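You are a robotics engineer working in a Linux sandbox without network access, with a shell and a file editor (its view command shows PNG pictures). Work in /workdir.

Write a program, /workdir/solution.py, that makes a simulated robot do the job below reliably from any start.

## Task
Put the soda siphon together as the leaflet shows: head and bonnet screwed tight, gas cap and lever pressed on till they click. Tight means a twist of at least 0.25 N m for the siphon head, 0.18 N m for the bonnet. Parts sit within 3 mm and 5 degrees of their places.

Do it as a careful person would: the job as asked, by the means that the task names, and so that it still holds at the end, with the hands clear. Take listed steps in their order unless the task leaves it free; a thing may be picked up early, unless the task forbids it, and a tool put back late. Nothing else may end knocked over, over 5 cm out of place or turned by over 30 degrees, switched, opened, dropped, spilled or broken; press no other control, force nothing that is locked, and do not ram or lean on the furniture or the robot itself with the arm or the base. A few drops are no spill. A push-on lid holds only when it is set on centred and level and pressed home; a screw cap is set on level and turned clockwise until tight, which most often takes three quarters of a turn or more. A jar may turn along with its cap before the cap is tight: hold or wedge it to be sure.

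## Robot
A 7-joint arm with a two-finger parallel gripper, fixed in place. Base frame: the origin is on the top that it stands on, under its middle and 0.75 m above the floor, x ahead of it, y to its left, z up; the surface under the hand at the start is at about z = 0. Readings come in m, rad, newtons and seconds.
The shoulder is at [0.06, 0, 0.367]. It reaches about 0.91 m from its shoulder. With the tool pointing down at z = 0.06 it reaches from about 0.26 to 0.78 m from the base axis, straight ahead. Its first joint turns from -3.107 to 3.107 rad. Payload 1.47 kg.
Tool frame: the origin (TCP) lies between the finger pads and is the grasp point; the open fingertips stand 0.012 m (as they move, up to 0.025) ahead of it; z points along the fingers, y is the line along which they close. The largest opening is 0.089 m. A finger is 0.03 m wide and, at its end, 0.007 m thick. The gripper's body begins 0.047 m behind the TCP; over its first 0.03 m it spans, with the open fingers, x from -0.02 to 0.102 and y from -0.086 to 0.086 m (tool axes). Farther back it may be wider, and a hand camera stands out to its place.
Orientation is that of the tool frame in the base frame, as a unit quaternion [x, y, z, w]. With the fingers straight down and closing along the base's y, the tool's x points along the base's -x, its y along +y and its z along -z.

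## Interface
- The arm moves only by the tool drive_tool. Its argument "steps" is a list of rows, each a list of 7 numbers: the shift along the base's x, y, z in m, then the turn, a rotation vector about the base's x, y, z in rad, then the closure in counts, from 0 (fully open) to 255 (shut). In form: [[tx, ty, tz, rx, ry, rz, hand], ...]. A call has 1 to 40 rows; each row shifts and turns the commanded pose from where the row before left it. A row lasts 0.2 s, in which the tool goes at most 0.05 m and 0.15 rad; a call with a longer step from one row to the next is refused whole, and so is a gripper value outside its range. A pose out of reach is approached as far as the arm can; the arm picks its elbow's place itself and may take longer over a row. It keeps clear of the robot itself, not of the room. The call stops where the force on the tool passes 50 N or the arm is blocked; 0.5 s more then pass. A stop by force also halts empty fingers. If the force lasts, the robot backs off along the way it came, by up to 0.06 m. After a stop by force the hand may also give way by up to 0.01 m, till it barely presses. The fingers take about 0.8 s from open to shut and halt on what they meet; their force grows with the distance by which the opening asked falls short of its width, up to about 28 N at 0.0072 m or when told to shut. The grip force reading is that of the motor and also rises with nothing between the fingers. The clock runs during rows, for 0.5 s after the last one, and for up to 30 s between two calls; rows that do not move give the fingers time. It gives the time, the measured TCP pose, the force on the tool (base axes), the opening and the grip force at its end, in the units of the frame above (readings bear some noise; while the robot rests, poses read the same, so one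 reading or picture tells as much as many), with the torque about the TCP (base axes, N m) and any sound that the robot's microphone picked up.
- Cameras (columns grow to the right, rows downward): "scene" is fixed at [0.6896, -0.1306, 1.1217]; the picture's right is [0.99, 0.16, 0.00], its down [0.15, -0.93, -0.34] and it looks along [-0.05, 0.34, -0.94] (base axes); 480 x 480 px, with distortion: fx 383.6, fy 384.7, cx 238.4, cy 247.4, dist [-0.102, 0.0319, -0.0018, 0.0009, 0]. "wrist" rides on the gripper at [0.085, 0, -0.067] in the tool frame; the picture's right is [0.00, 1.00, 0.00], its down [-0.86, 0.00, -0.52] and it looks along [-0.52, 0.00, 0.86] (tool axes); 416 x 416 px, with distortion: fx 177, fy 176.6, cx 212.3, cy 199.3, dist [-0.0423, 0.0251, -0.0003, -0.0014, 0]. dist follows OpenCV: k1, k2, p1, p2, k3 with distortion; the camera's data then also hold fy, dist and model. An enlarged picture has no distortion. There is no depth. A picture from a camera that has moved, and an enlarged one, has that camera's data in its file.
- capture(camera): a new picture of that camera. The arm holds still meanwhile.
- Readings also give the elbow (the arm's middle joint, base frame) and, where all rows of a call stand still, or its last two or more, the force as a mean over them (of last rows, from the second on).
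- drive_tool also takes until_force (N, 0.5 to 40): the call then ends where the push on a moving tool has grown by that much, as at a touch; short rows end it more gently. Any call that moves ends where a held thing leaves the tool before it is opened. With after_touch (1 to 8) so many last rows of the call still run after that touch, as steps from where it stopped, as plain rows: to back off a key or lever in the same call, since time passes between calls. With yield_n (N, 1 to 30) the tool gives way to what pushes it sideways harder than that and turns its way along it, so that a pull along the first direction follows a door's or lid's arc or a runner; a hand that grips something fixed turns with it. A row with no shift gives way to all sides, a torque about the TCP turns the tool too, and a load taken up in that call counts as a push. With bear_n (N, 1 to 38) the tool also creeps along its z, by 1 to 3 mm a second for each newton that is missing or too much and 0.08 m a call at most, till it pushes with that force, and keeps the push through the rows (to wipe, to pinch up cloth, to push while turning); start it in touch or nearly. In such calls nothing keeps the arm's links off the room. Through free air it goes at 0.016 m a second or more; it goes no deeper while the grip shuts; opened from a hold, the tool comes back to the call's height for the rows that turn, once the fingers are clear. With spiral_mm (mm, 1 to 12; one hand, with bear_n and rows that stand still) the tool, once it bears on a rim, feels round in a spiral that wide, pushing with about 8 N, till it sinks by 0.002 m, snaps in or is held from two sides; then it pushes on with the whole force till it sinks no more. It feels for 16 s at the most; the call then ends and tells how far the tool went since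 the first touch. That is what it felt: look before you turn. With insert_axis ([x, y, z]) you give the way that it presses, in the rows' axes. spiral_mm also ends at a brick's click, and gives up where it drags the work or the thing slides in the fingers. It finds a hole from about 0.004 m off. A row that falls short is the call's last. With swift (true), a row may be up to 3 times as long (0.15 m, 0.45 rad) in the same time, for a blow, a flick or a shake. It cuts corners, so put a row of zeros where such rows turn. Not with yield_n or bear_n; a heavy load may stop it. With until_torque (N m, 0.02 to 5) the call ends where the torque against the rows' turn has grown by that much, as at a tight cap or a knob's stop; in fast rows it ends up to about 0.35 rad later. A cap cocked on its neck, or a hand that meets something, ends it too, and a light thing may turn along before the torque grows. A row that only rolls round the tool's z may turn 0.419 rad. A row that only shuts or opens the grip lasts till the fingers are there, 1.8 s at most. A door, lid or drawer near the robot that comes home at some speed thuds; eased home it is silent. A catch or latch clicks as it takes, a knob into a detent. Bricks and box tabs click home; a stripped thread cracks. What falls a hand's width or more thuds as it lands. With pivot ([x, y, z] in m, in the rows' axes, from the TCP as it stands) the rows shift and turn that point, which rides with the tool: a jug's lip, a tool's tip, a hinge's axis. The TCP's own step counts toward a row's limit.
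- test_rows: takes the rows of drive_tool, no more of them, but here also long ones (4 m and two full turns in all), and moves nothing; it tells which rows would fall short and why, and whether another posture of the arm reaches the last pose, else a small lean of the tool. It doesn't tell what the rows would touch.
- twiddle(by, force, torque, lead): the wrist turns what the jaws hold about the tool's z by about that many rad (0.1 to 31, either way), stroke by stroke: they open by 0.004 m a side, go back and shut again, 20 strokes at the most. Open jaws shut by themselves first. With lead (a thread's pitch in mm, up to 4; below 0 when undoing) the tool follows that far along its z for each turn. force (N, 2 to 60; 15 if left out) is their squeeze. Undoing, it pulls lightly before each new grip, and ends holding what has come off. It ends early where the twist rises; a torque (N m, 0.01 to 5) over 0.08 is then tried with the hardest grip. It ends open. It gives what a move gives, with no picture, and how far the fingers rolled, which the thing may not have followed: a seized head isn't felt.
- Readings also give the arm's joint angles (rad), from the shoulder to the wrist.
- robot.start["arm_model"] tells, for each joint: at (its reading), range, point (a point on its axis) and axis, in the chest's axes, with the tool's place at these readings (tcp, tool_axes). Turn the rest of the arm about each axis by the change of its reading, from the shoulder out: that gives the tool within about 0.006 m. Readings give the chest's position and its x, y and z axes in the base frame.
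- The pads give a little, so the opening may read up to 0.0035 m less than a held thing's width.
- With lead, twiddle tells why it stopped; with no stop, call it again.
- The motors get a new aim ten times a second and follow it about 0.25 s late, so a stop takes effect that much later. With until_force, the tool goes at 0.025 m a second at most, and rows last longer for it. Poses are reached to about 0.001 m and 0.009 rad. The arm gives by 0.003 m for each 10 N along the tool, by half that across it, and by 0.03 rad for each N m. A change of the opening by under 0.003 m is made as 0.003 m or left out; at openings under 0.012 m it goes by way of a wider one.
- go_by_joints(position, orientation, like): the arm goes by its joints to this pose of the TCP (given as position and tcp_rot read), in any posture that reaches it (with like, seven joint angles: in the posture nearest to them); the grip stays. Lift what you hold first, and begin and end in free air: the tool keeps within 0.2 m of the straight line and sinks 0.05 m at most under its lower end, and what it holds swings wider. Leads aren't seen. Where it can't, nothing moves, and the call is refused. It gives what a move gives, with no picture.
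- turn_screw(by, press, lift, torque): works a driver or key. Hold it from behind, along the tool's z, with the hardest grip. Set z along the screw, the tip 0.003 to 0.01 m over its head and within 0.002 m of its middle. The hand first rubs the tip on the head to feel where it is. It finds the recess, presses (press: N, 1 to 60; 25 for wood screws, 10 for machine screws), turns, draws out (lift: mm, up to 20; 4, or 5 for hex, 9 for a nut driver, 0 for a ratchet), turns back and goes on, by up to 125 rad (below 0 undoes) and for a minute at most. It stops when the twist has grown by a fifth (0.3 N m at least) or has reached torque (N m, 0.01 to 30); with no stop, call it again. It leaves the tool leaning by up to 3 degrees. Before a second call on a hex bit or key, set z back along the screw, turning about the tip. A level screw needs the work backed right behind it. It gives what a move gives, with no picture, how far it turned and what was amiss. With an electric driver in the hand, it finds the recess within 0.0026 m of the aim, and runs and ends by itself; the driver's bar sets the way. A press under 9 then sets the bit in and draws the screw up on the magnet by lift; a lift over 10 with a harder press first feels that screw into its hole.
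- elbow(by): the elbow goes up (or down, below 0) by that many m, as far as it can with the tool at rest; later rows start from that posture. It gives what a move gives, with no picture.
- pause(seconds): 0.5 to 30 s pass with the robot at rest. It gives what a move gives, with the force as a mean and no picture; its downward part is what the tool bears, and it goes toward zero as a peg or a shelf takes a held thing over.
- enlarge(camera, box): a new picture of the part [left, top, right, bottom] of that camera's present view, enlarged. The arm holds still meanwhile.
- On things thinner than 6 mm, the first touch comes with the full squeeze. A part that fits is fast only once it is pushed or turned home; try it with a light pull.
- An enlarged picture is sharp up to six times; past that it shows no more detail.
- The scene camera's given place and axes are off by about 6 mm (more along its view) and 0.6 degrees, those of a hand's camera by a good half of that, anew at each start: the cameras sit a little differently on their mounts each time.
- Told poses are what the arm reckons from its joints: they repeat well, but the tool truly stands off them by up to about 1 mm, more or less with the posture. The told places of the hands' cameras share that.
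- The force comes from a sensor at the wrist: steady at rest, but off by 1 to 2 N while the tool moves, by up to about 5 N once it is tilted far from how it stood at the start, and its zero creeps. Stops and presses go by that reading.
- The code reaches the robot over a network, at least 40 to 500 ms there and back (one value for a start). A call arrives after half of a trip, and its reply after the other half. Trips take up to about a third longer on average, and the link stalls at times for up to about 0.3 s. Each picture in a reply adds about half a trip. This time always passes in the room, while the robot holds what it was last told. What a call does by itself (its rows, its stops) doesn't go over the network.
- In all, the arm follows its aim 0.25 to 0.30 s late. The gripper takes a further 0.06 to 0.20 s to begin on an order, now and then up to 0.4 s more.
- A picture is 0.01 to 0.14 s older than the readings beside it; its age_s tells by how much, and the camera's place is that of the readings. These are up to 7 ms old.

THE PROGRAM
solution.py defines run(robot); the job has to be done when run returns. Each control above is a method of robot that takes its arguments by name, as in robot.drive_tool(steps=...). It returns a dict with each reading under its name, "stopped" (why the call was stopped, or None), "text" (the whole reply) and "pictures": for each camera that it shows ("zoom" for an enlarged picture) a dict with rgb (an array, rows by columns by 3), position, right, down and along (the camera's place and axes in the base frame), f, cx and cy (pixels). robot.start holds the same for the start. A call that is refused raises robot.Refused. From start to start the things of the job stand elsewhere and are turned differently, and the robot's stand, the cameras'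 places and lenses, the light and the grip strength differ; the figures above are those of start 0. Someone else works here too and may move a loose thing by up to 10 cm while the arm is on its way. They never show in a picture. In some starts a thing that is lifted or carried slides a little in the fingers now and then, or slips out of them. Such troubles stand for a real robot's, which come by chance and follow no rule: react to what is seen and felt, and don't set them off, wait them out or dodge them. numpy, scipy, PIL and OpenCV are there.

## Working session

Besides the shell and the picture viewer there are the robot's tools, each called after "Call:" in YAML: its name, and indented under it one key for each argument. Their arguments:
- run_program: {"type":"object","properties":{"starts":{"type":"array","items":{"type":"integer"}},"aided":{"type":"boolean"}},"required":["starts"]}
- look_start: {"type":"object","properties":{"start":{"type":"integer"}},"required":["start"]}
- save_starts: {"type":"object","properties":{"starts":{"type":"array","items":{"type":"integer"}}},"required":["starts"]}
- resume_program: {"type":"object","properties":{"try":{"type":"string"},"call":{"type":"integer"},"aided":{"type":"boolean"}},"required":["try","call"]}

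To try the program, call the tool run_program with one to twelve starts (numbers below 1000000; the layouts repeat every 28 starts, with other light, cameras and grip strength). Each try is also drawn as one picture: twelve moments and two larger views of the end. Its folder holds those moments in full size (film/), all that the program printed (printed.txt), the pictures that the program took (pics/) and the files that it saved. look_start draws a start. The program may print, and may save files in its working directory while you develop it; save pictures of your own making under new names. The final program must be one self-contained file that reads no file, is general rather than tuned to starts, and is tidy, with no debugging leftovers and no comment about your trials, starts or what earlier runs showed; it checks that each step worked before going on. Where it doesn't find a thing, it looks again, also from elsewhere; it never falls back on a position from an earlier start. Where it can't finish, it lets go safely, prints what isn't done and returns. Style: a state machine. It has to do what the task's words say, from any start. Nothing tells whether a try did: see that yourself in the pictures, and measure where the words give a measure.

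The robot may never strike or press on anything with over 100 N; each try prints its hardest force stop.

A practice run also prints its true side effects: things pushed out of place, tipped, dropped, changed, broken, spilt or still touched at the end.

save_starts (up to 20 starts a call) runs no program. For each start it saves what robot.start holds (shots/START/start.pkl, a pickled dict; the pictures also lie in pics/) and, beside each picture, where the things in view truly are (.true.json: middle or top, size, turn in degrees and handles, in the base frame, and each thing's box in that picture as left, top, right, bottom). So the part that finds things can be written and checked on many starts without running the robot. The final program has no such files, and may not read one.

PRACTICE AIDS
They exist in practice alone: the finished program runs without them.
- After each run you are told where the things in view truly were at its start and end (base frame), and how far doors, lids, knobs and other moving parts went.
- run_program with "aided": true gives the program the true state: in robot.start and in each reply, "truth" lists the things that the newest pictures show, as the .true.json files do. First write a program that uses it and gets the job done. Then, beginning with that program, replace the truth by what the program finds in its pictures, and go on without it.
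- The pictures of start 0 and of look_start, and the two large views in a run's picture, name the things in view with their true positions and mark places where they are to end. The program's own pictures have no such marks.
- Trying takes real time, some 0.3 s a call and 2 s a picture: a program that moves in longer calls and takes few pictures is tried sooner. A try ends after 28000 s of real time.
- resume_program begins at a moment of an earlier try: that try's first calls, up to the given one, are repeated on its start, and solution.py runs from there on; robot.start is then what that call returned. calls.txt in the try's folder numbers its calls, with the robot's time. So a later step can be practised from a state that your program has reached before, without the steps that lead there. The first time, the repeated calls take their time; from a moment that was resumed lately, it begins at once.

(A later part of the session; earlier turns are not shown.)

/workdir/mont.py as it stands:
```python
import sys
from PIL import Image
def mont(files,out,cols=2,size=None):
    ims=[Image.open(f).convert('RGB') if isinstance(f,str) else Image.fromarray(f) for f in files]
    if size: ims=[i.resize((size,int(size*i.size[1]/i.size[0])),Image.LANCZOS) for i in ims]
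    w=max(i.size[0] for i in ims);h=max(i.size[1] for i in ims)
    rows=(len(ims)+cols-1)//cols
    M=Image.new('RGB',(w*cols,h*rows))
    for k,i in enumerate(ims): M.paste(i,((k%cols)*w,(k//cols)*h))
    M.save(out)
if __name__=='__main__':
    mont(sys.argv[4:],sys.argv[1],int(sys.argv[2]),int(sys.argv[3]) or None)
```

View /workdir/v/a.png

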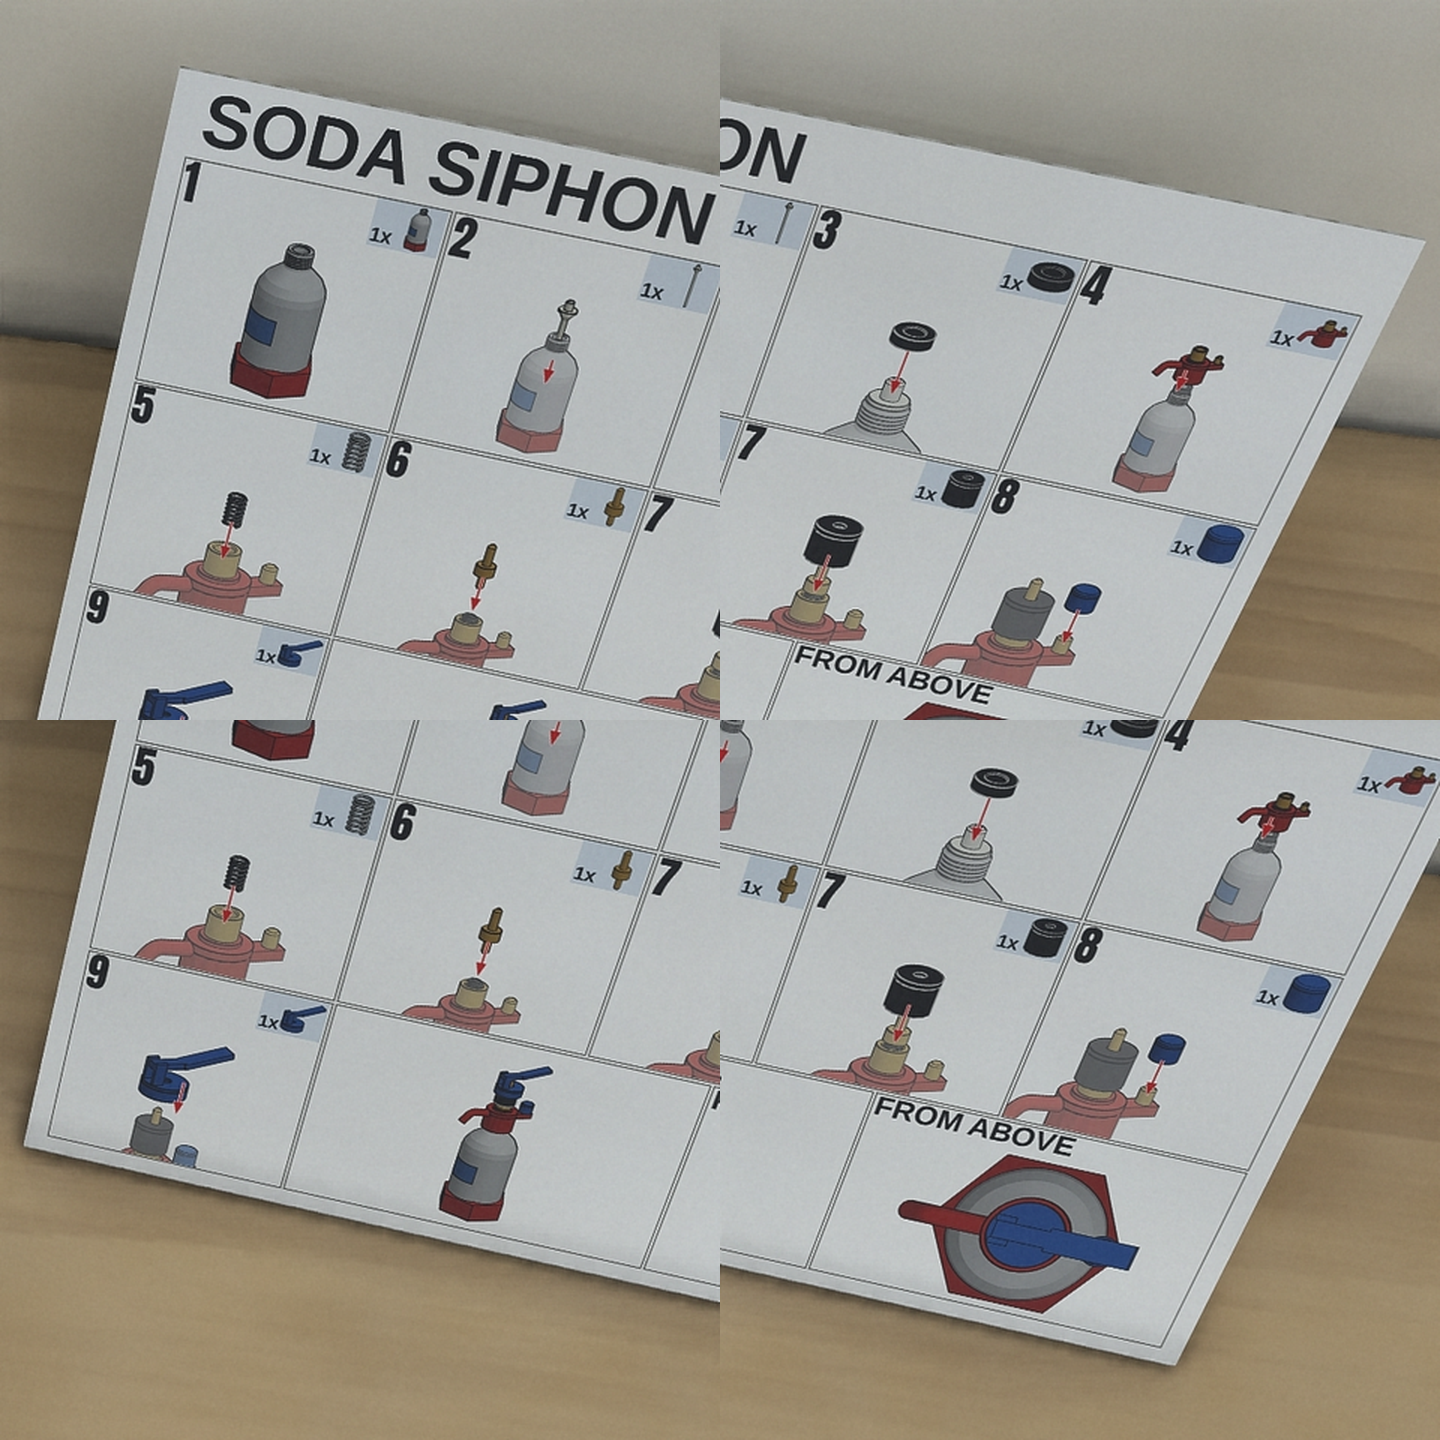

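View /workdir/v/b.png

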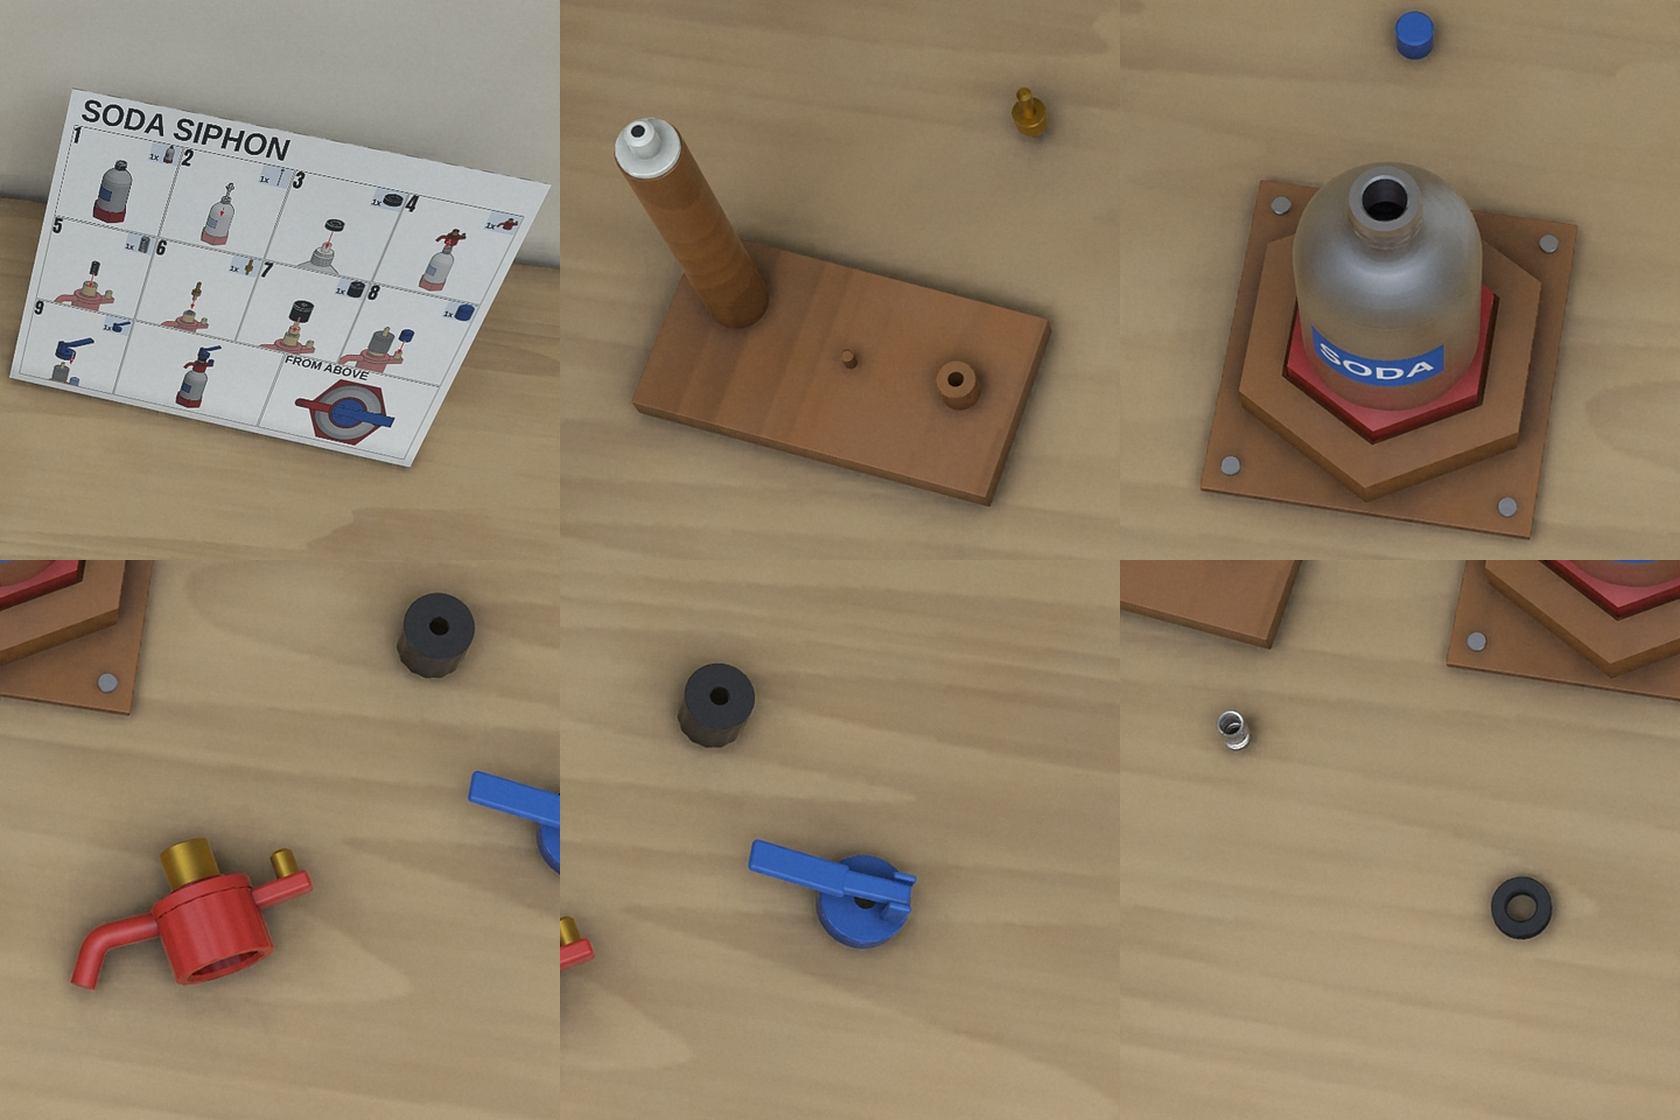

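```bash
cd /workdir; python3 - <<'E'
import pickle,json,glob
from mont import mont
ims=[]
for s in range(20):
    d=pickle.load(open(f'shots/{s}/start.pkl','rb'))
    ims.append(d['pictures']['scene']['rgb'])
    T={}
    for c in('scene','wrist'):
        for t in json.load(open(f'shots/{s}/pics/000_{c}.true.json'))['things']: T[t['name']]=t
    p=d['pictures']['scene']
    print('---',s,d['position'],d['tcp_rot'],p['position'],p['along'],p['f'],d['chest position'],d['pictures']['scene']['rgb'].shape)
    for n,t in T.items(): print('  ',n,t['centre'],t['size'],t['yaw'],t['tilt'],t['foot_top_z'])
mont(ims[:12],'v/a.png',4);mont(ims[12:],'v/b.png',4)
E
```

```text
--- 0 [0.2516, 0.4076, 0.3896] [0.001, 1.0, 0.0, 0.0] [ 0.6896 -0.1306  1.1217] [-0.0548  0.3371 -0.9399] 383.6 [-0.0002, 0.0001, 0.3669] (480, 480, 3)
   riser tube [0.315, 0.29, 0.101] [0.026, 0.026, 0.166] -7.0 0 [0.018, 0.184]
   neck seal [0.579, 0.115, 0.004] [0.026, 0.026, 0.008] 138.0 0 [0.0, 0.008]
   valve spring [0.441, 0.172, 0.011] [0.012, 0.012, 0.022] -113.0 0 [0.0, 0.022]
   valve pin [0.429, 0.402, 0.021] [0.016, 0.016, 0.042] 144.0 0 [0.0, 0.042]
   siphon head [0.71, 0.13, 0.02] [0.044, 0.11, 0.054] -153.0 90 [-0.012, 0.052]
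   bonnet [0.802, 0.273, 0.014] [0.031, 0.031, 0.027] -157.0 0 [0.0, 0.027]
   gas cap [0.585, 0.454, 0.008] [0.018, 0.018, 0.015] -168.0 0 [0.0, 0.015]
   soda lever [0.858, 0.196, 0.02] [0.039, 0.075, 0.041] 85.0 0 [0.0, 0.041]
   peg board [0.368, 0.269, 0.084] [0.17, 0.09, 0.168] -7.0 0 [0.0, 0.168]
   gas cartridge box [0.18, 0.645, 0.036] [0.095, 0.042, 0.072] 6.0 0 [0.0, 0.072]
--- 1 [0.3909, 0.018, 0.369] [0.0, 1.0, 0.0, 0.0] [1.136  0.0514 0.7678] [-0.7265 -0.2237 -0.6497] 426.2 [-0.0001, 0.0, 0.3672] (480, 480, 3)
   riser tube [0.69, -0.37, 0.101] [0.026, 0.026, 0.166] -164.0 0 [0.018, 0.184]
   neck seal [0.373, -0.443, 0.004] [0.026, 0.026, 0.008] -144.0 0 [0.0, 0.008]
   valve spring [0.723, -0.232, 0.011] [0.012, 0.012, 0.022] 90.0 0 [0.0, 0.022]
   valve pin [0.342, -0.18, 0.021] [0.016, 0.016, 0.042] -112.0 0 [0.0, 0.042]
   siphon head [0.271, -0.337, 0.02] [0.044, 0.11, 0.054] 83.0 90 [-0.012, 0.052]
   bonnet [0.42, -0.17, 0.014] [0.031, 0.031, 0.027] 51.0 0 [0.0, 0.027]
   gas cap [0.448, -0.064, 0.008] [0.018, 0.018, 0.015] 107.0 0 [0.0, 0.015]
   soda lever [0.091, -0.306, 0.02] [0.039, 0.075, 0.041] -136.0 0 [0.0, 0.041]
   siphon bottle [0.45, -0.295, 0.088] [0.084, 0.097, 0.166] 180.0 0 [0.005, 0.171]
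--- 2 [0.4623, -0.0288, 0.3045] [-0.001, 1.0, 0.0, 0.0] [0.3064 0.969  0.7633] [ 0.0646 -0.8048 -0.5901] 557.9 [-0.0002, 0.0001, 0.3671] (480, 480, 3)
   riser tube [0.62, 0.233, 0.101] [0.026, 0.026, 0.166] -148.0 0 [0.018, 0.184]
   neck seal [0.457, 0.277, 0.004] [0.026, 0.026, 0.008] 122.0 0 [0.0, 0.008]
   valve spring [0.477, 0.352, 0.011] [0.012, 0.012, 0.022] 73.0 0 [0.0, 0.022]
   valve pin [0.613, 0.371, 0.021] [0.016, 0.016, 0.042] 57.0 0 [0.0, 0.042]
   siphon head [0.317, 0.281, 0.02] [0.044, 0.11, 0.054] -72.0 90 [-0.012, 0.052]
   bonnet [0.264, 0.049, 0.014] [0.031, 0.031, 0.027] -92.0 0 [0.0, 0.027]
   gas cap [0.305, -0.169, 0.008] [0.018, 0.018, 0.015] 10.0 0 [0.0, 0.015]
   soda lever [0.176, -0.081, 0.02] [0.039, 0.075, 0.041] -177.0 0 [0.0, 0.041]
   siphon bottle [0.385, 0.11, 0.088] [0.084, 0.097, 0.166] -135.0 0 [0.005, 0.171]
   leaflet [0.399, -0.329, 0.133] [0.42, 0.193, 0.265] -133.0 0 [0.0, 0.265]
   peg board [0.565, 0.216, 0.084] [0.17, 0.09, 0.168] -148.0 0 [0.0, 0.168]
--- 3 [0.3172, 0.3368, 0.358] [0.0, 1.0, 0.0, 0.0] [ 0.0849 -0.4516  0.5802] [ 0.4496  0.7852 -0.4258] 526.2 [-0.0001, -0.0, 0.3668] (480, 480, 3)
   riser tube [0.256, 0.459, 0.101] [0.026, 0.026, 0.166] -6.0 0 [0.018, 0.184]
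   neck seal [0.499, 0.179, 0.004] [0.026, 0.026, 0.008] 87.0 0 [0.0, 0.008]
   valve spring [0.456, 0.197, 0.011] [0.012, 0.012, 0.022] 117.0 0 [0.0, 0.022]
   valve pin [0.335, 0.212, 0.021] [0.016, 0.016, 0.042] -62.0 0 [0.0, 0.042]
   siphon head [0.643, 0.377, 0.02] [0.044, 0.11, 0.054] 133.0 90 [-0.012, 0.052]
   bonnet [0.589, 0.176, 0.014] [0.031, 0.031, 0.027] 131.0 0 [0.0, 0.027]
   gas cap [0.57, 0.231, 0.008] [0.018, 0.018, 0.015] 82.0 0 [0.0, 0.015]
   soda lever [0.735, 0.252, 0.02] [0.039, 0.075, 0.041] 65.0 0 [0.0, 0.041]
   siphon bottle [0.45, 0.295, 0.088] [0.084, 0.097, 0.166] 0.0 0 [0.005, 0.171]
   peg board [0.309, 0.439, 0.084] [0.17, 0.09, 0.168] -6.0 0 [0.0, 0.168]
--- 4 [0.3931, -0.0552, 0.3767] [0.001, 1.0, 0.0, 0.0] [0.8811 0.0964 0.8793] [-0.5367 -0.3918 -0.7473] 536.7 [0.0001, 0.0, 0.367] (480, 480, 3)
   riser tube [0.656, -0.268, 0.101] [0.026, 0.026, 0.166] -152.0 0 [0.018, 0.184]
   neck seal [0.464, -0.287, 0.004] [0.026, 0.026, 0.008] 104.0 0 [0.0, 0.008]
   valve spring [0.587, -0.422, 0.011] [0.012, 0.012, 0.022] 158.0 0 [0.0, 0.022]
   valve pin [0.583, -0.154, 0.021] [0.016, 0.016, 0.042] -125.0 0 [0.0, 0.042]
   siphon head [0.013, -0.325, 0.02] [0.044, 0.11, 0.054] 116.0 90 [-0.012, 0.052]
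   bonnet [0.211, -0.434, 0.014] [0.031, 0.031, 0.027] -157.0 0 [0.0, 0.027]
   gas cap [0.484, -0.175, 0.008] [0.018, 0.018, 0.015] 168.0 0 [0.0, 0.015]
   soda lever [0.121, -0.364, 0.02] [0.039, 0.075, 0.041] 27.0 0 [0.0, 0.041]
   siphon bottle [0.35, -0.295, 0.088] [0.084, 0.097, 0.166] 180.0 0 [0.005, 0.171]
--- 5 [0.4586, -0.0654, 0.3054] [-0.002, 1.0, -0.001, 0.0] [ 0.5586 -0.1963  1.464 ] [ 0.007   0.2366 -0.9716] 584.2 [0.0001, 0.0002, 0.367] (480, 480, 3)
   riser tube [0.291, 0.119, 0.101] [0.026, 0.026, 0.166] 31.0 0 [0.018, 0.184]
   neck seal [0.357, 0.287, 0.004] [0.026, 0.026, 0.008] -110.0 0 [0.0, 0.008]
   valve spring [0.655, 0.035, 0.011] [0.012, 0.012, 0.022] -103.0 0 [0.0, 0.022]
   valve pin [0.619, 0.05, 0.021] [0.016, 0.016, 0.042] -75.0 0 [0.0, 0.042]
   siphon head [0.615, 0.322, 0.02] [0.044, 0.11, 0.054] 99.0 90 [-0.012, 0.052]
   bonnet [0.482, 0.129, 0.014] [0.031, 0.031, 0.027] 43.0 0 [0.0, 0.027]
   gas cap [0.53, 0.034, 0.008] [0.018, 0.018, 0.015] -109.0 0 [0.0, 0.015]
   soda lever [0.736, 0.349, 0.02] [0.039, 0.075, 0.041] -30.0 0 [0.0, 0.041]
   peg board [0.346, 0.134, 0.084] [0.17, 0.09, 0.168] 31.0 0 [0.0, 0.168]
   siphon bottle [0.6, 0.195, 0.088] [0.084, 0.097, 0.166] 0.0 0 [0.005, 0.171]
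--- 6 [0.1796, 0.3292, 0.3121] [0.0, 1.0, 0.0, 0.0] [ 0.4474 -0.1758  1.0824] [ 0.114   0.3478 -0.9306] 549.1 [0.0, -0.0, 0.367] (480, 480, 3)
   riser tube [0.329, 0.187, 0.101] [0.026, 0.026, 0.166] -33.0 0 [0.018, 0.184]
   neck seal [0.713, 0.263, 0.004] [0.026, 0.026, 0.008] 141.0 0 [0.0, 0.008]
   valve spring [0.53, 0.124, 0.011] [0.012, 0.012, 0.022] 106.0 0 [0.0, 0.022]
   valve pin [0.254, 0.296, 0.021] [0.016, 0.016, 0.042] 165.0 0 [0.0, 0.042]
   siphon head [0.591, 0.111, 0.02] [0.044, 0.11, 0.054] 83.0 90 [-0.012, 0.052]
   bonnet [0.828, 0.171, 0.014] [0.031, 0.031, 0.027] -89.0 0 [0.0, 0.027]
   gas cap [0.723, 0.182, 0.008] [0.018, 0.018, 0.015] 41.0 0 [0.0, 0.015]
   soda lever [0.71, 0.04, 0.02] [0.039, 0.075, 0.041] -176.0 0 [0.0, 0.041]
   gas cartridge box [0.18, 0.595, 0.036] [0.095, 0.042, 0.072] 6.0 0 [0.0, 0.072]
   peg board [0.367, 0.145, 0.084] [0.17, 0.09, 0.168] -33.0 0 [0.0, 0.168]
--- 7 [0.4438, -0.1496, 0.3646] [-0.001, 1.0, -0.001, 0.0] [ 0.575  -0.1561  1.0801] [-0.0566  0.3567 -0.9325] 461.9 [0.0, -0.0, 0.367] (480, 480, 3)
   riser tube [0.22, 0.201, 0.101] [0.026, 0.026, 0.166] -20.0 0 [0.018, 0.184]
   neck seal [0.366, 0.411, 0.004] [0.026, 0.026, 0.008] -147.0 0 [0.0, 0.008]
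   valve spring [0.584, 0.313, 0.011] [0.012, 0.012, 0.022] -2.0 0 [0.0, 0.022]
   valve pin [0.184, 0.284, 0.021] [0.016, 0.016, 0.042] -109.0 0 [0.0, 0.042]
   siphon head [0.727, 0.245, 0.02] [0.044, 0.11, 0.054] 12.0 90 [-0.012, 0.052]
   bonnet [0.639, 0.126, 0.014] [0.031, 0.031, 0.027] 1.0 0 [0.0, 0.027]
   gas cap [0.82, 0.266, 0.008] [0.018, 0.018, 0.015] 159.0 0 [0.0, 0.015]
   soda lever [0.469, 0.027, 0.02] [0.039, 0.075, 0.041] 62.0 0 [0.0, 0.041]
--- 8 [0.3908, 0.02, 0.401] [-0.001, 1.0, 0.0, 0.0] [ 0.868  -0.1651  1.1226] [-0.2233  0.2957 -0.9288] 344.6 [0.0001, 0.0001, 0.3671] (480, 480, 3)
   riser tube [0.274, 0.112, 0.101] [0.026, 0.026, 0.166] 14.0 0 [0.018, 0.184]
   neck seal [0.524, -0.034, 0.004] [0.026, 0.026, 0.008] 100.0 0 [0.0, 0.008]
   valve spring [0.455, 0.076, 0.011] [0.012, 0.012, 0.022] 113.0 0 [0.0, 0.022]
   valve pin [0.363, 0.297, 0.021] [0.016, 0.016, 0.042] 57.0 0 [0.0, 0.042]
   siphon head [0.742, 0.186, 0.02] [0.044, 0.11, 0.054] -137.0 90 [-0.012, 0.052]
   bonnet [0.55, 0.296, 0.014] [0.031, 0.031, 0.027] 143.0 0 [0.0, 0.027]
   gas cap [0.534, 0.047, 0.008] [0.018, 0.018, 0.015] -94.0 0 [0.0, 0.015]
   soda lever [0.66, 0.071, 0.02] [0.039, 0.075, 0.041] -142.0 0 [0.0, 0.041]
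   peg board [0.331, 0.111, 0.084] [0.17, 0.09, 0.168] 14.0 0 [0.0, 0.168]
   siphon bottle [0.55, 0.195, 0.088] [0.084, 0.097, 0.166] 0.0 0 [0.005, 0.171]
--- 9 [0.4278, 0.3105, 0.3031] [-0.001, 1.0, 0.0, 0.001] [-0.2189 -0.2858  0.934 ] [ 0.6454  0.1443 -0.7501] 557.9 [-0.0001, -0.0001, 0.367] (480, 480, 3)
   riser tube [0.662, 0.257, 0.101] [0.026, 0.026, 0.166] -121.0 0 [0.018, 0.184]
   neck seal [0.815, 0.226, 0.004] [0.026, 0.026, 0.008] -40.0 0 [0.0, 0.008]
   valve spring [0.71, 0.129, 0.011] [0.012, 0.012, 0.022] -78.0 0 [0.0, 0.022]
   valve pin [0.443, -0.048, 0.026] [0.016, 0.016, 0.042] 15.0 0 [0.005, 0.047]
   siphon head [0.284, -0.186, 0.02] [0.044, 0.11, 0.054] -169.0 90 [-0.012, 0.052]
   gas cap [0.383, 0.137, 0.008] [0.018, 0.018, 0.015] -57.0 0 [0.0, 0.015]
   soda lever [0.25, 0.025, 0.02] [0.039, 0.075, 0.041] -92.0 0 [0.0, 0.041]
   peg board [0.621, 0.218, 0.084] [0.17, 0.09, 0.168] -121.0 0 [0.0, 0.168]
   siphon bottle [0.456, 0.039, 0.088] [0.084, 0.097, 0.166] -135.0 0 [0.005, 0.171]
--- 10 [0.4112, 0.2128, 0.3733] [0.001, 1.0, 0.0, 0.001] [ 1.2897 -0.4913  0.9526] [-0.5725  0.595  -0.5642] 492.8 [-0.0001, -0.0, 0.3672] (480, 480, 3)
   riser tube [0.157, 0.287, 0.101] [0.026, 0.026, 0.166] -11.0 0 [0.018, 0.184]
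   neck seal [0.403, 0.437, 0.004] [0.026, 0.026, 0.008] 164.0 0 [0.0, 0.008]
   valve spring [0.171, 0.402, 0.011] [0.012, 0.012, 0.022] -15.0 0 [0.0, 0.022]
   valve pin [0.436, 0.161, 0.021] [0.016, 0.016, 0.042] 80.0 0 [0.0, 0.042]
   siphon head [0.595, 0.315, 0.02] [0.044, 0.11, 0.054] 66.0 90 [-0.012, 0.052]
   bonnet [0.684, 0.358, 0.014] [0.031, 0.031, 0.027] 171.0 0 [0.0, 0.027]
   gas cap [0.553, 0.426, 0.008] [0.018, 0.018, 0.015] 30.0 0 [0.0, 0.015]
   soda lever [0.552, 0.146, 0.02] [0.039, 0.075, 0.041] -152.0 0 [0.0, 0.041]
   siphon bottle [0.45, 0.295, 0.088] [0.084, 0.097, 0.166] 0.0 0 [0.005, 0.171]
   peg board [0.208, 0.262, 0.084] [0.17, 0.09, 0.168] -11.0 0 [0.0, 0.168]
--- 11 [0.3831, 0.0036, 0.3641] [-0.001, 1.0, 0.001, 0.0] [0.3968 0.4012 1.0934] [ 0.114  -0.1809 -0.9769] 551.7 [0.0, -0.0, 0.367] (480, 480, 3)
   riser tube [0.676, 0.332, 0.101] [0.026, 0.026, 0.166] -170.0 0 [0.018, 0.184]
   neck seal [0.729, 0.429, 0.004] [0.026, 0.026, 0.008] 33.0 0 [0.0, 0.008]
   valve spring [0.498, 0.281, 0.006] [0.012, 0.012, 0.022] -137.0 90 [-0.002, 0.014]
   valve pin [0.4, 0.167, 0.021] [0.016, 0.016, 0.042] 2.0 0 [0.0, 0.042]
   siphon head [0.473, -0.002, 0.02] [0.044, 0.11, 0.054] -46.0 90 [-0.012, 0.052]
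   bonnet [0.313, -0.028, 0.014] [0.031, 0.031, 0.027] 164.0 0 [0.0, 0.027]
   gas cap [0.586, 0.068, 0.008] [0.018, 0.018, 0.015] 29.0 0 [0.0, 0.015]
   soda lever [0.269, 0.108, 0.02] [0.039, 0.075, 0.041] -180.0 0 [0.0, 0.041]
   siphon bottle [0.527, 0.18, 0.088] [0.084, 0.097, 0.166] -135.0 0 [0.005, 0.171]
   leaflet [0.598, -0.202, 0.133] [0.42, 0.193, 0.265] -139.0 0 [0.0, 0.265]
--- 12 [0.4555, 0.0832, 0.3053] [0.0, 1.0, -0.002, 0.001] [1.2221 0.4245 1.1063] [-0.6233 -0.3803 -0.6833] 584.2 [-0.0001, -0.0001, 0.3669] (480, 480, 3)
   riser tube [0.753, -0.193, 0.101] [0.026, 0.026, 0.166] -180.0 0 [0.018, 0.184]
   neck seal [0.355, -0.073, 0.004] [0.026, 0.026, 0.008] 43.0 0 [0.0, 0.008]
   valve spring [0.606, -0.208, 0.011] [0.012, 0.012, 0.022] -113.0 0 [0.0, 0.022]
   valve pin [0.482, 0.012, 0.021] [0.016, 0.016, 0.042] -58.0 0 [0.0, 0.042]
   siphon head [0.396, 0.033, 0.02] [0.044, 0.11, 0.054] -6.0 90 [-0.012, 0.052]
   bonnet [0.303, -0.277, 0.014] [0.031, 0.031, 0.027] -83.0 0 [0.0, 0.027]
   gas cap [0.15, -0.302, 0.008] [0.018, 0.018, 0.015] -161.0 0 [0.0, 0.015]
   soda lever [0.349, -0.151, 0.02] [0.039, 0.075, 0.041] -177.0 0 [0.0, 0.041]
   siphon bottle [0.5, -0.145, 0.088] [0.084, 0.097, 0.166] 180.0 0 [0.005, 0.171]
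--- 13 [0.4246, 0.0672, 0.3786] [0.0, 1.0, -0.001, 0.0] [ 1.5503 -0.2024  0.8038] [-0.7927  0.3008 -0.5302] 584.2 [0.0, 0.0001, 0.3669] (480, 480, 3)
   riser tube [0.263, 0.192, 0.101] [0.026, 0.026, 0.166] 11.0 0 [0.018, 0.184]
   neck seal [0.396, 0.074, 0.004] [0.026, 0.026, 0.008] 53.0 0 [0.0, 0.008]
   valve spring [0.635, 0.16, 0.011] [0.012, 0.012, 0.022] 169.0 0 [0.0, 0.022]
   valve pin [0.337, 0.3, 0.021] [0.016, 0.016, 0.042] 44.0 0 [0.0, 0.042]
   siphon head [0.832, 0.235, 0.02] [0.044, 0.11, 0.054] -14.0 90 [-0.012, 0.052]
   bonnet [0.499, 0.057, 0.014] [0.031, 0.031, 0.027] -7.0 0 [0.0, 0.027]
   gas cap [0.43, 0.299, 0.008] [0.018, 0.018, 0.015] -104.0 0 [0.0, 0.015]
   soda lever [0.647, 0.059, 0.02] [0.039, 0.075, 0.041] 133.0 0 [0.0, 0.041]
   siphon bottle [0.55, 0.195, 0.088] [0.084, 0.097, 0.166] 0.0 0 [0.005, 0.171]
   peg board [0.32, 0.187, 0.084] [0.17, 0.09, 0.168] 11.0 0 [0.0, 0.168]
--- 14 [0.2137, -0.3516, 0.3779] [0.0, 1.0, 0.0, 0.001] [ 0.7131 -0.0272  1.0406] [-0.2702 -0.2755 -0.9225] 484.0 [0.0001, 0.0001, 0.3669] (480, 480, 3)
   riser tube [0.715, -0.374, 0.101] [0.026, 0.026, 0.166] -149.0 0 [0.018, 0.184]
   neck seal [0.405, -0.143, 0.004] [0.026, 0.026, 0.008] -102.0 0 [0.0, 0.008]
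   valve spring [0.483, -0.167, 0.011] [0.012, 0.012, 0.022] -22.0 0 [0.0, 0.022]
   valve pin [0.591, -0.317, 0.008] [0.016, 0.016, 0.042] -141.0 90 [-0.002, 0.017]
   siphon head [0.313, -0.343, 0.02] [0.044, 0.11, 0.054] 92.0 90 [-0.012, 0.052]
   bonnet [0.228, -0.348, 0.014] [0.031, 0.031, 0.027] -135.0 0 [0.0, 0.027]
   gas cap [0.115, -0.396, 0.008] [0.018, 0.018, 0.015] -69.0 0 [0.0, 0.015]
   soda lever [0.253, -0.185, 0.02] [0.039, 0.075, 0.041] 141.0 0 [0.0, 0.041]
   leaflet [0.207, -0.601, 0.133] [0.42, 0.193, 0.265] 174.0 0 [0.0, 0.265]
   siphon bottle [0.45, -0.295, 0.088] [0.084, 0.097, 0.166] 180.0 0 [0.005, 0.171]
--- 15 [0.2684, -0.3427, 0.3971] [-0.001, 1.0, 0.0, 0.0] [ 1.1117 -1.1019  0.8565] [-0.4298  0.7334 -0.5267] 577.3 [0.0001, -0.0, 0.3668] (480, 480, 3)
   riser tube [0.329, 0.081, 0.101] [0.026, 0.026, 0.166] -59.0 0 [0.018, 0.184]
   neck seal [0.387, -0.133, 0.004] [0.026, 0.026, 0.008] 2.0 0 [0.0, 0.008]
   valve spring [0.376, 0.043, 0.025] [0.012, 0.012, 0.022] -33.0 0 [0.014, 0.036]
   valve pin [0.513, 0.068, 0.021] [0.016, 0.016, 0.042] 11.0 0 [0.0, 0.042]
   siphon head [0.741, -0.236, 0.02] [0.044, 0.11, 0.054] 23.0 90 [-0.012, 0.052]
   bonnet [0.574, -0.455, 0.014] [0.031, 0.031, 0.027] -98.0 0 [0.0, 0.027]
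   gas cap [0.694, -0.355, 0.008] [0.018, 0.018, 0.015] -56.0 0 [0.0, 0.015]
   soda lever [0.671, -0.156, 0.02] [0.039, 0.075, 0.041] 106.0 0 [0.0, 0.041]
--- 16 [0.4481, -0.1164, 0.3251] [0.0, 1.0, 0.0, 0.0] [-0.0323 -0.6304  0.3759] [ 0.5996  0.7808 -0.1756] 432.6 [0.0001, 0.0, 0.3669] (480, 480, 3)
   riser tube [0.197, 0.18, 0.101] [0.026, 0.026, 0.166] 30.0 0 [0.018, 0.184]
   neck seal [0.46, 0.377, 0.004] [0.026, 0.026, 0.008] -3.0 0 [0.0, 0.008]
   valve spring [0.316, 0.196, 0.025] [0.012, 0.012, 0.022] -65.0 0 [0.014, 0.036]
   valve pin [0.378, 0.182, 0.021] [0.016, 0.016, 0.042] 50.0 0 [0.0, 0.042]
   siphon head [0.826, 0.14, 0.02] [0.044, 0.11, 0.054] -95.0 90 [-0.012, 0.052]
   bonnet [0.501, 0.09, 0.014] [0.031, 0.031, 0.027] -49.0 0 [0.0, 0.027]
   gas cap [0.693, 0.052, 0.008] [0.018, 0.018, 0.015] 41.0 0 [0.0, 0.015]
   soda lever [0.702, 0.255, 0.02] [0.039, 0.075, 0.041] -69.0 0 [0.0, 0.041]
   siphon bottle [0.5, 0.245, 0.088] [0.084, 0.097, 0.166] 0.0 0 [0.005, 0.171]
--- 17 [0.2975, 0.2734, 0.3262] [0.001, 1.0, 0.0, 0.0] [0.1461 0.8449 0.9897] [ 0.2124 -0.5367 -0.8166] 526.6 [-0.0001, 0.0001, 0.3671] (480, 480, 3)
   riser tube [0.498, 0.525, 0.101] [0.026, 0.026, 0.166] -111.0 0 [0.018, 0.184]
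   neck seal [0.236, 0.25, 0.004] [0.026, 0.026, 0.008] -55.0 0 [0.0, 0.008]
   valve spring [0.638, 0.393, 0.011] [0.012, 0.012, 0.022] -33.0 0 [0.0, 0.022]
   valve pin [0.34, 0.337, 0.021] [0.016, 0.016, 0.042] 136.0 0 [0.0, 0.042]
   siphon head [0.254, 0.386, 0.02] [0.044, 0.11, 0.054] 45.0 90 [-0.012, 0.052]
   bonnet [0.454, 0.161, 0.014] [0.031, 0.031, 0.027] -78.0 0 [0.0, 0.027]
   gas cap [0.501, 0.189, 0.008] [0.018, 0.018, 0.015] 179.0 0 [0.0, 0.015]
   soda lever [0.228, 0.112, 0.02] [0.039, 0.075, 0.041] 98.0 0 [0.0, 0.041]
   siphon bottle [0.385, 0.251, 0.088] [0.084, 0.097, 0.166] -135.0 0 [0.005, 0.171]
   peg board [0.464, 0.479, 0.084] [0.17, 0.09, 0.168] -111.0 0 [0.0, 0.168]
--- 18 [0.4657, 0.253, 0.3805] [0.0, 1.0, 0.0, 0.0] [ 0.4051 -0.378   1.0787] [ 0.0505  0.2622 -0.9637] 374.2 [0.0, -0.0001, 0.3671] (480, 480, 3)
   riser tube [0.322, 0.235, 0.101] [0.026, 0.026, 0.166] -20.0 0 [0.018, 0.184]
   neck seal [0.181, -0.038, 0.004] [0.026, 0.026, 0.008] 121.0 0 [0.0, 0.008]
   valve spring [0.427, 0.031, 0.016] [0.012, 0.012, 0.022] 119.0 0 [0.005, 0.027]
   valve pin [0.262, 0.074, 0.021] [0.016, 0.016, 0.042] 51.0 0 [0.0, 0.042]
   siphon head [0.7, -0.383, 0.02] [0.044, 0.11, 0.054] -71.0 90 [-0.012, 0.052]
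   bonnet [0.514, -0.195, 0.014] [0.031, 0.031, 0.027] 35.0 0 [0.0, 0.027]
   gas cap [0.396, -0.139, 0.008] [0.018, 0.018, 0.015] -87.0 0 [0.0, 0.015]
   soda lever [0.617, -0.027, 0.02] [0.039, 0.075, 0.041] 146.0 0 [0.0, 0.041]
   peg board [0.369, 0.202, 0.084] [0.17, 0.09, 0.168] -20.0 0 [0.0, 0.168]
   siphon bottle [0.456, -0.039, 0.088] [0.084, 0.097, 0.166] -45.0 0 [0.005, 0.171]
   gas cartridge box [0.406, 0.506, 0.036] [0.095, 0.042, 0.072] -39.0 0 [0.0, 0.072]
--- 19 [0.4506, -0.1043, 0.3192] [-0.001, 1.0, 0.001, -0.001] [ 0.5685 -0.1441  1.0917] [ 0.0428  0.3346 -0.9414] 515.8 [-0.0001, 0.0, 0.3668] (480, 480, 3)
   riser tube [0.386, 0.365, 0.101] [0.026, 0.026, 0.166] 21.0 0 [0.018, 0.184]
   neck seal [0.547, 0.104, 0.004] [0.026, 0.026, 0.008] -55.0 0 [0.0, 0.008]
   valve spring [0.461, 0.133, 0.011] [0.012, 0.012, 0.022] 97.0 0 [0.0, 0.022]
   valve pin [0.281, 0.285, 0.021] [0.016, 0.016, 0.042] -177.0 0 [0.0, 0.042]
   siphon head [0.75, 0.365, 0.02] [0.044, 0.11, 0.054] -122.0 90 [-0.012, 0.052]
   bonnet [0.765, 0.125, 0.014] [0.031, 0.031, 0.027] 95.0 0 [0.0, 0.027]
   gas cap [0.734, 0.256, 0.008] [0.018, 0.018, 0.015] -21.0 0 [0.0, 0.015]
   soda lever [0.595, 0.359, 0.02] [0.039, 0.075, 0.041] 157.0 0 [0.0, 0.041]
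```

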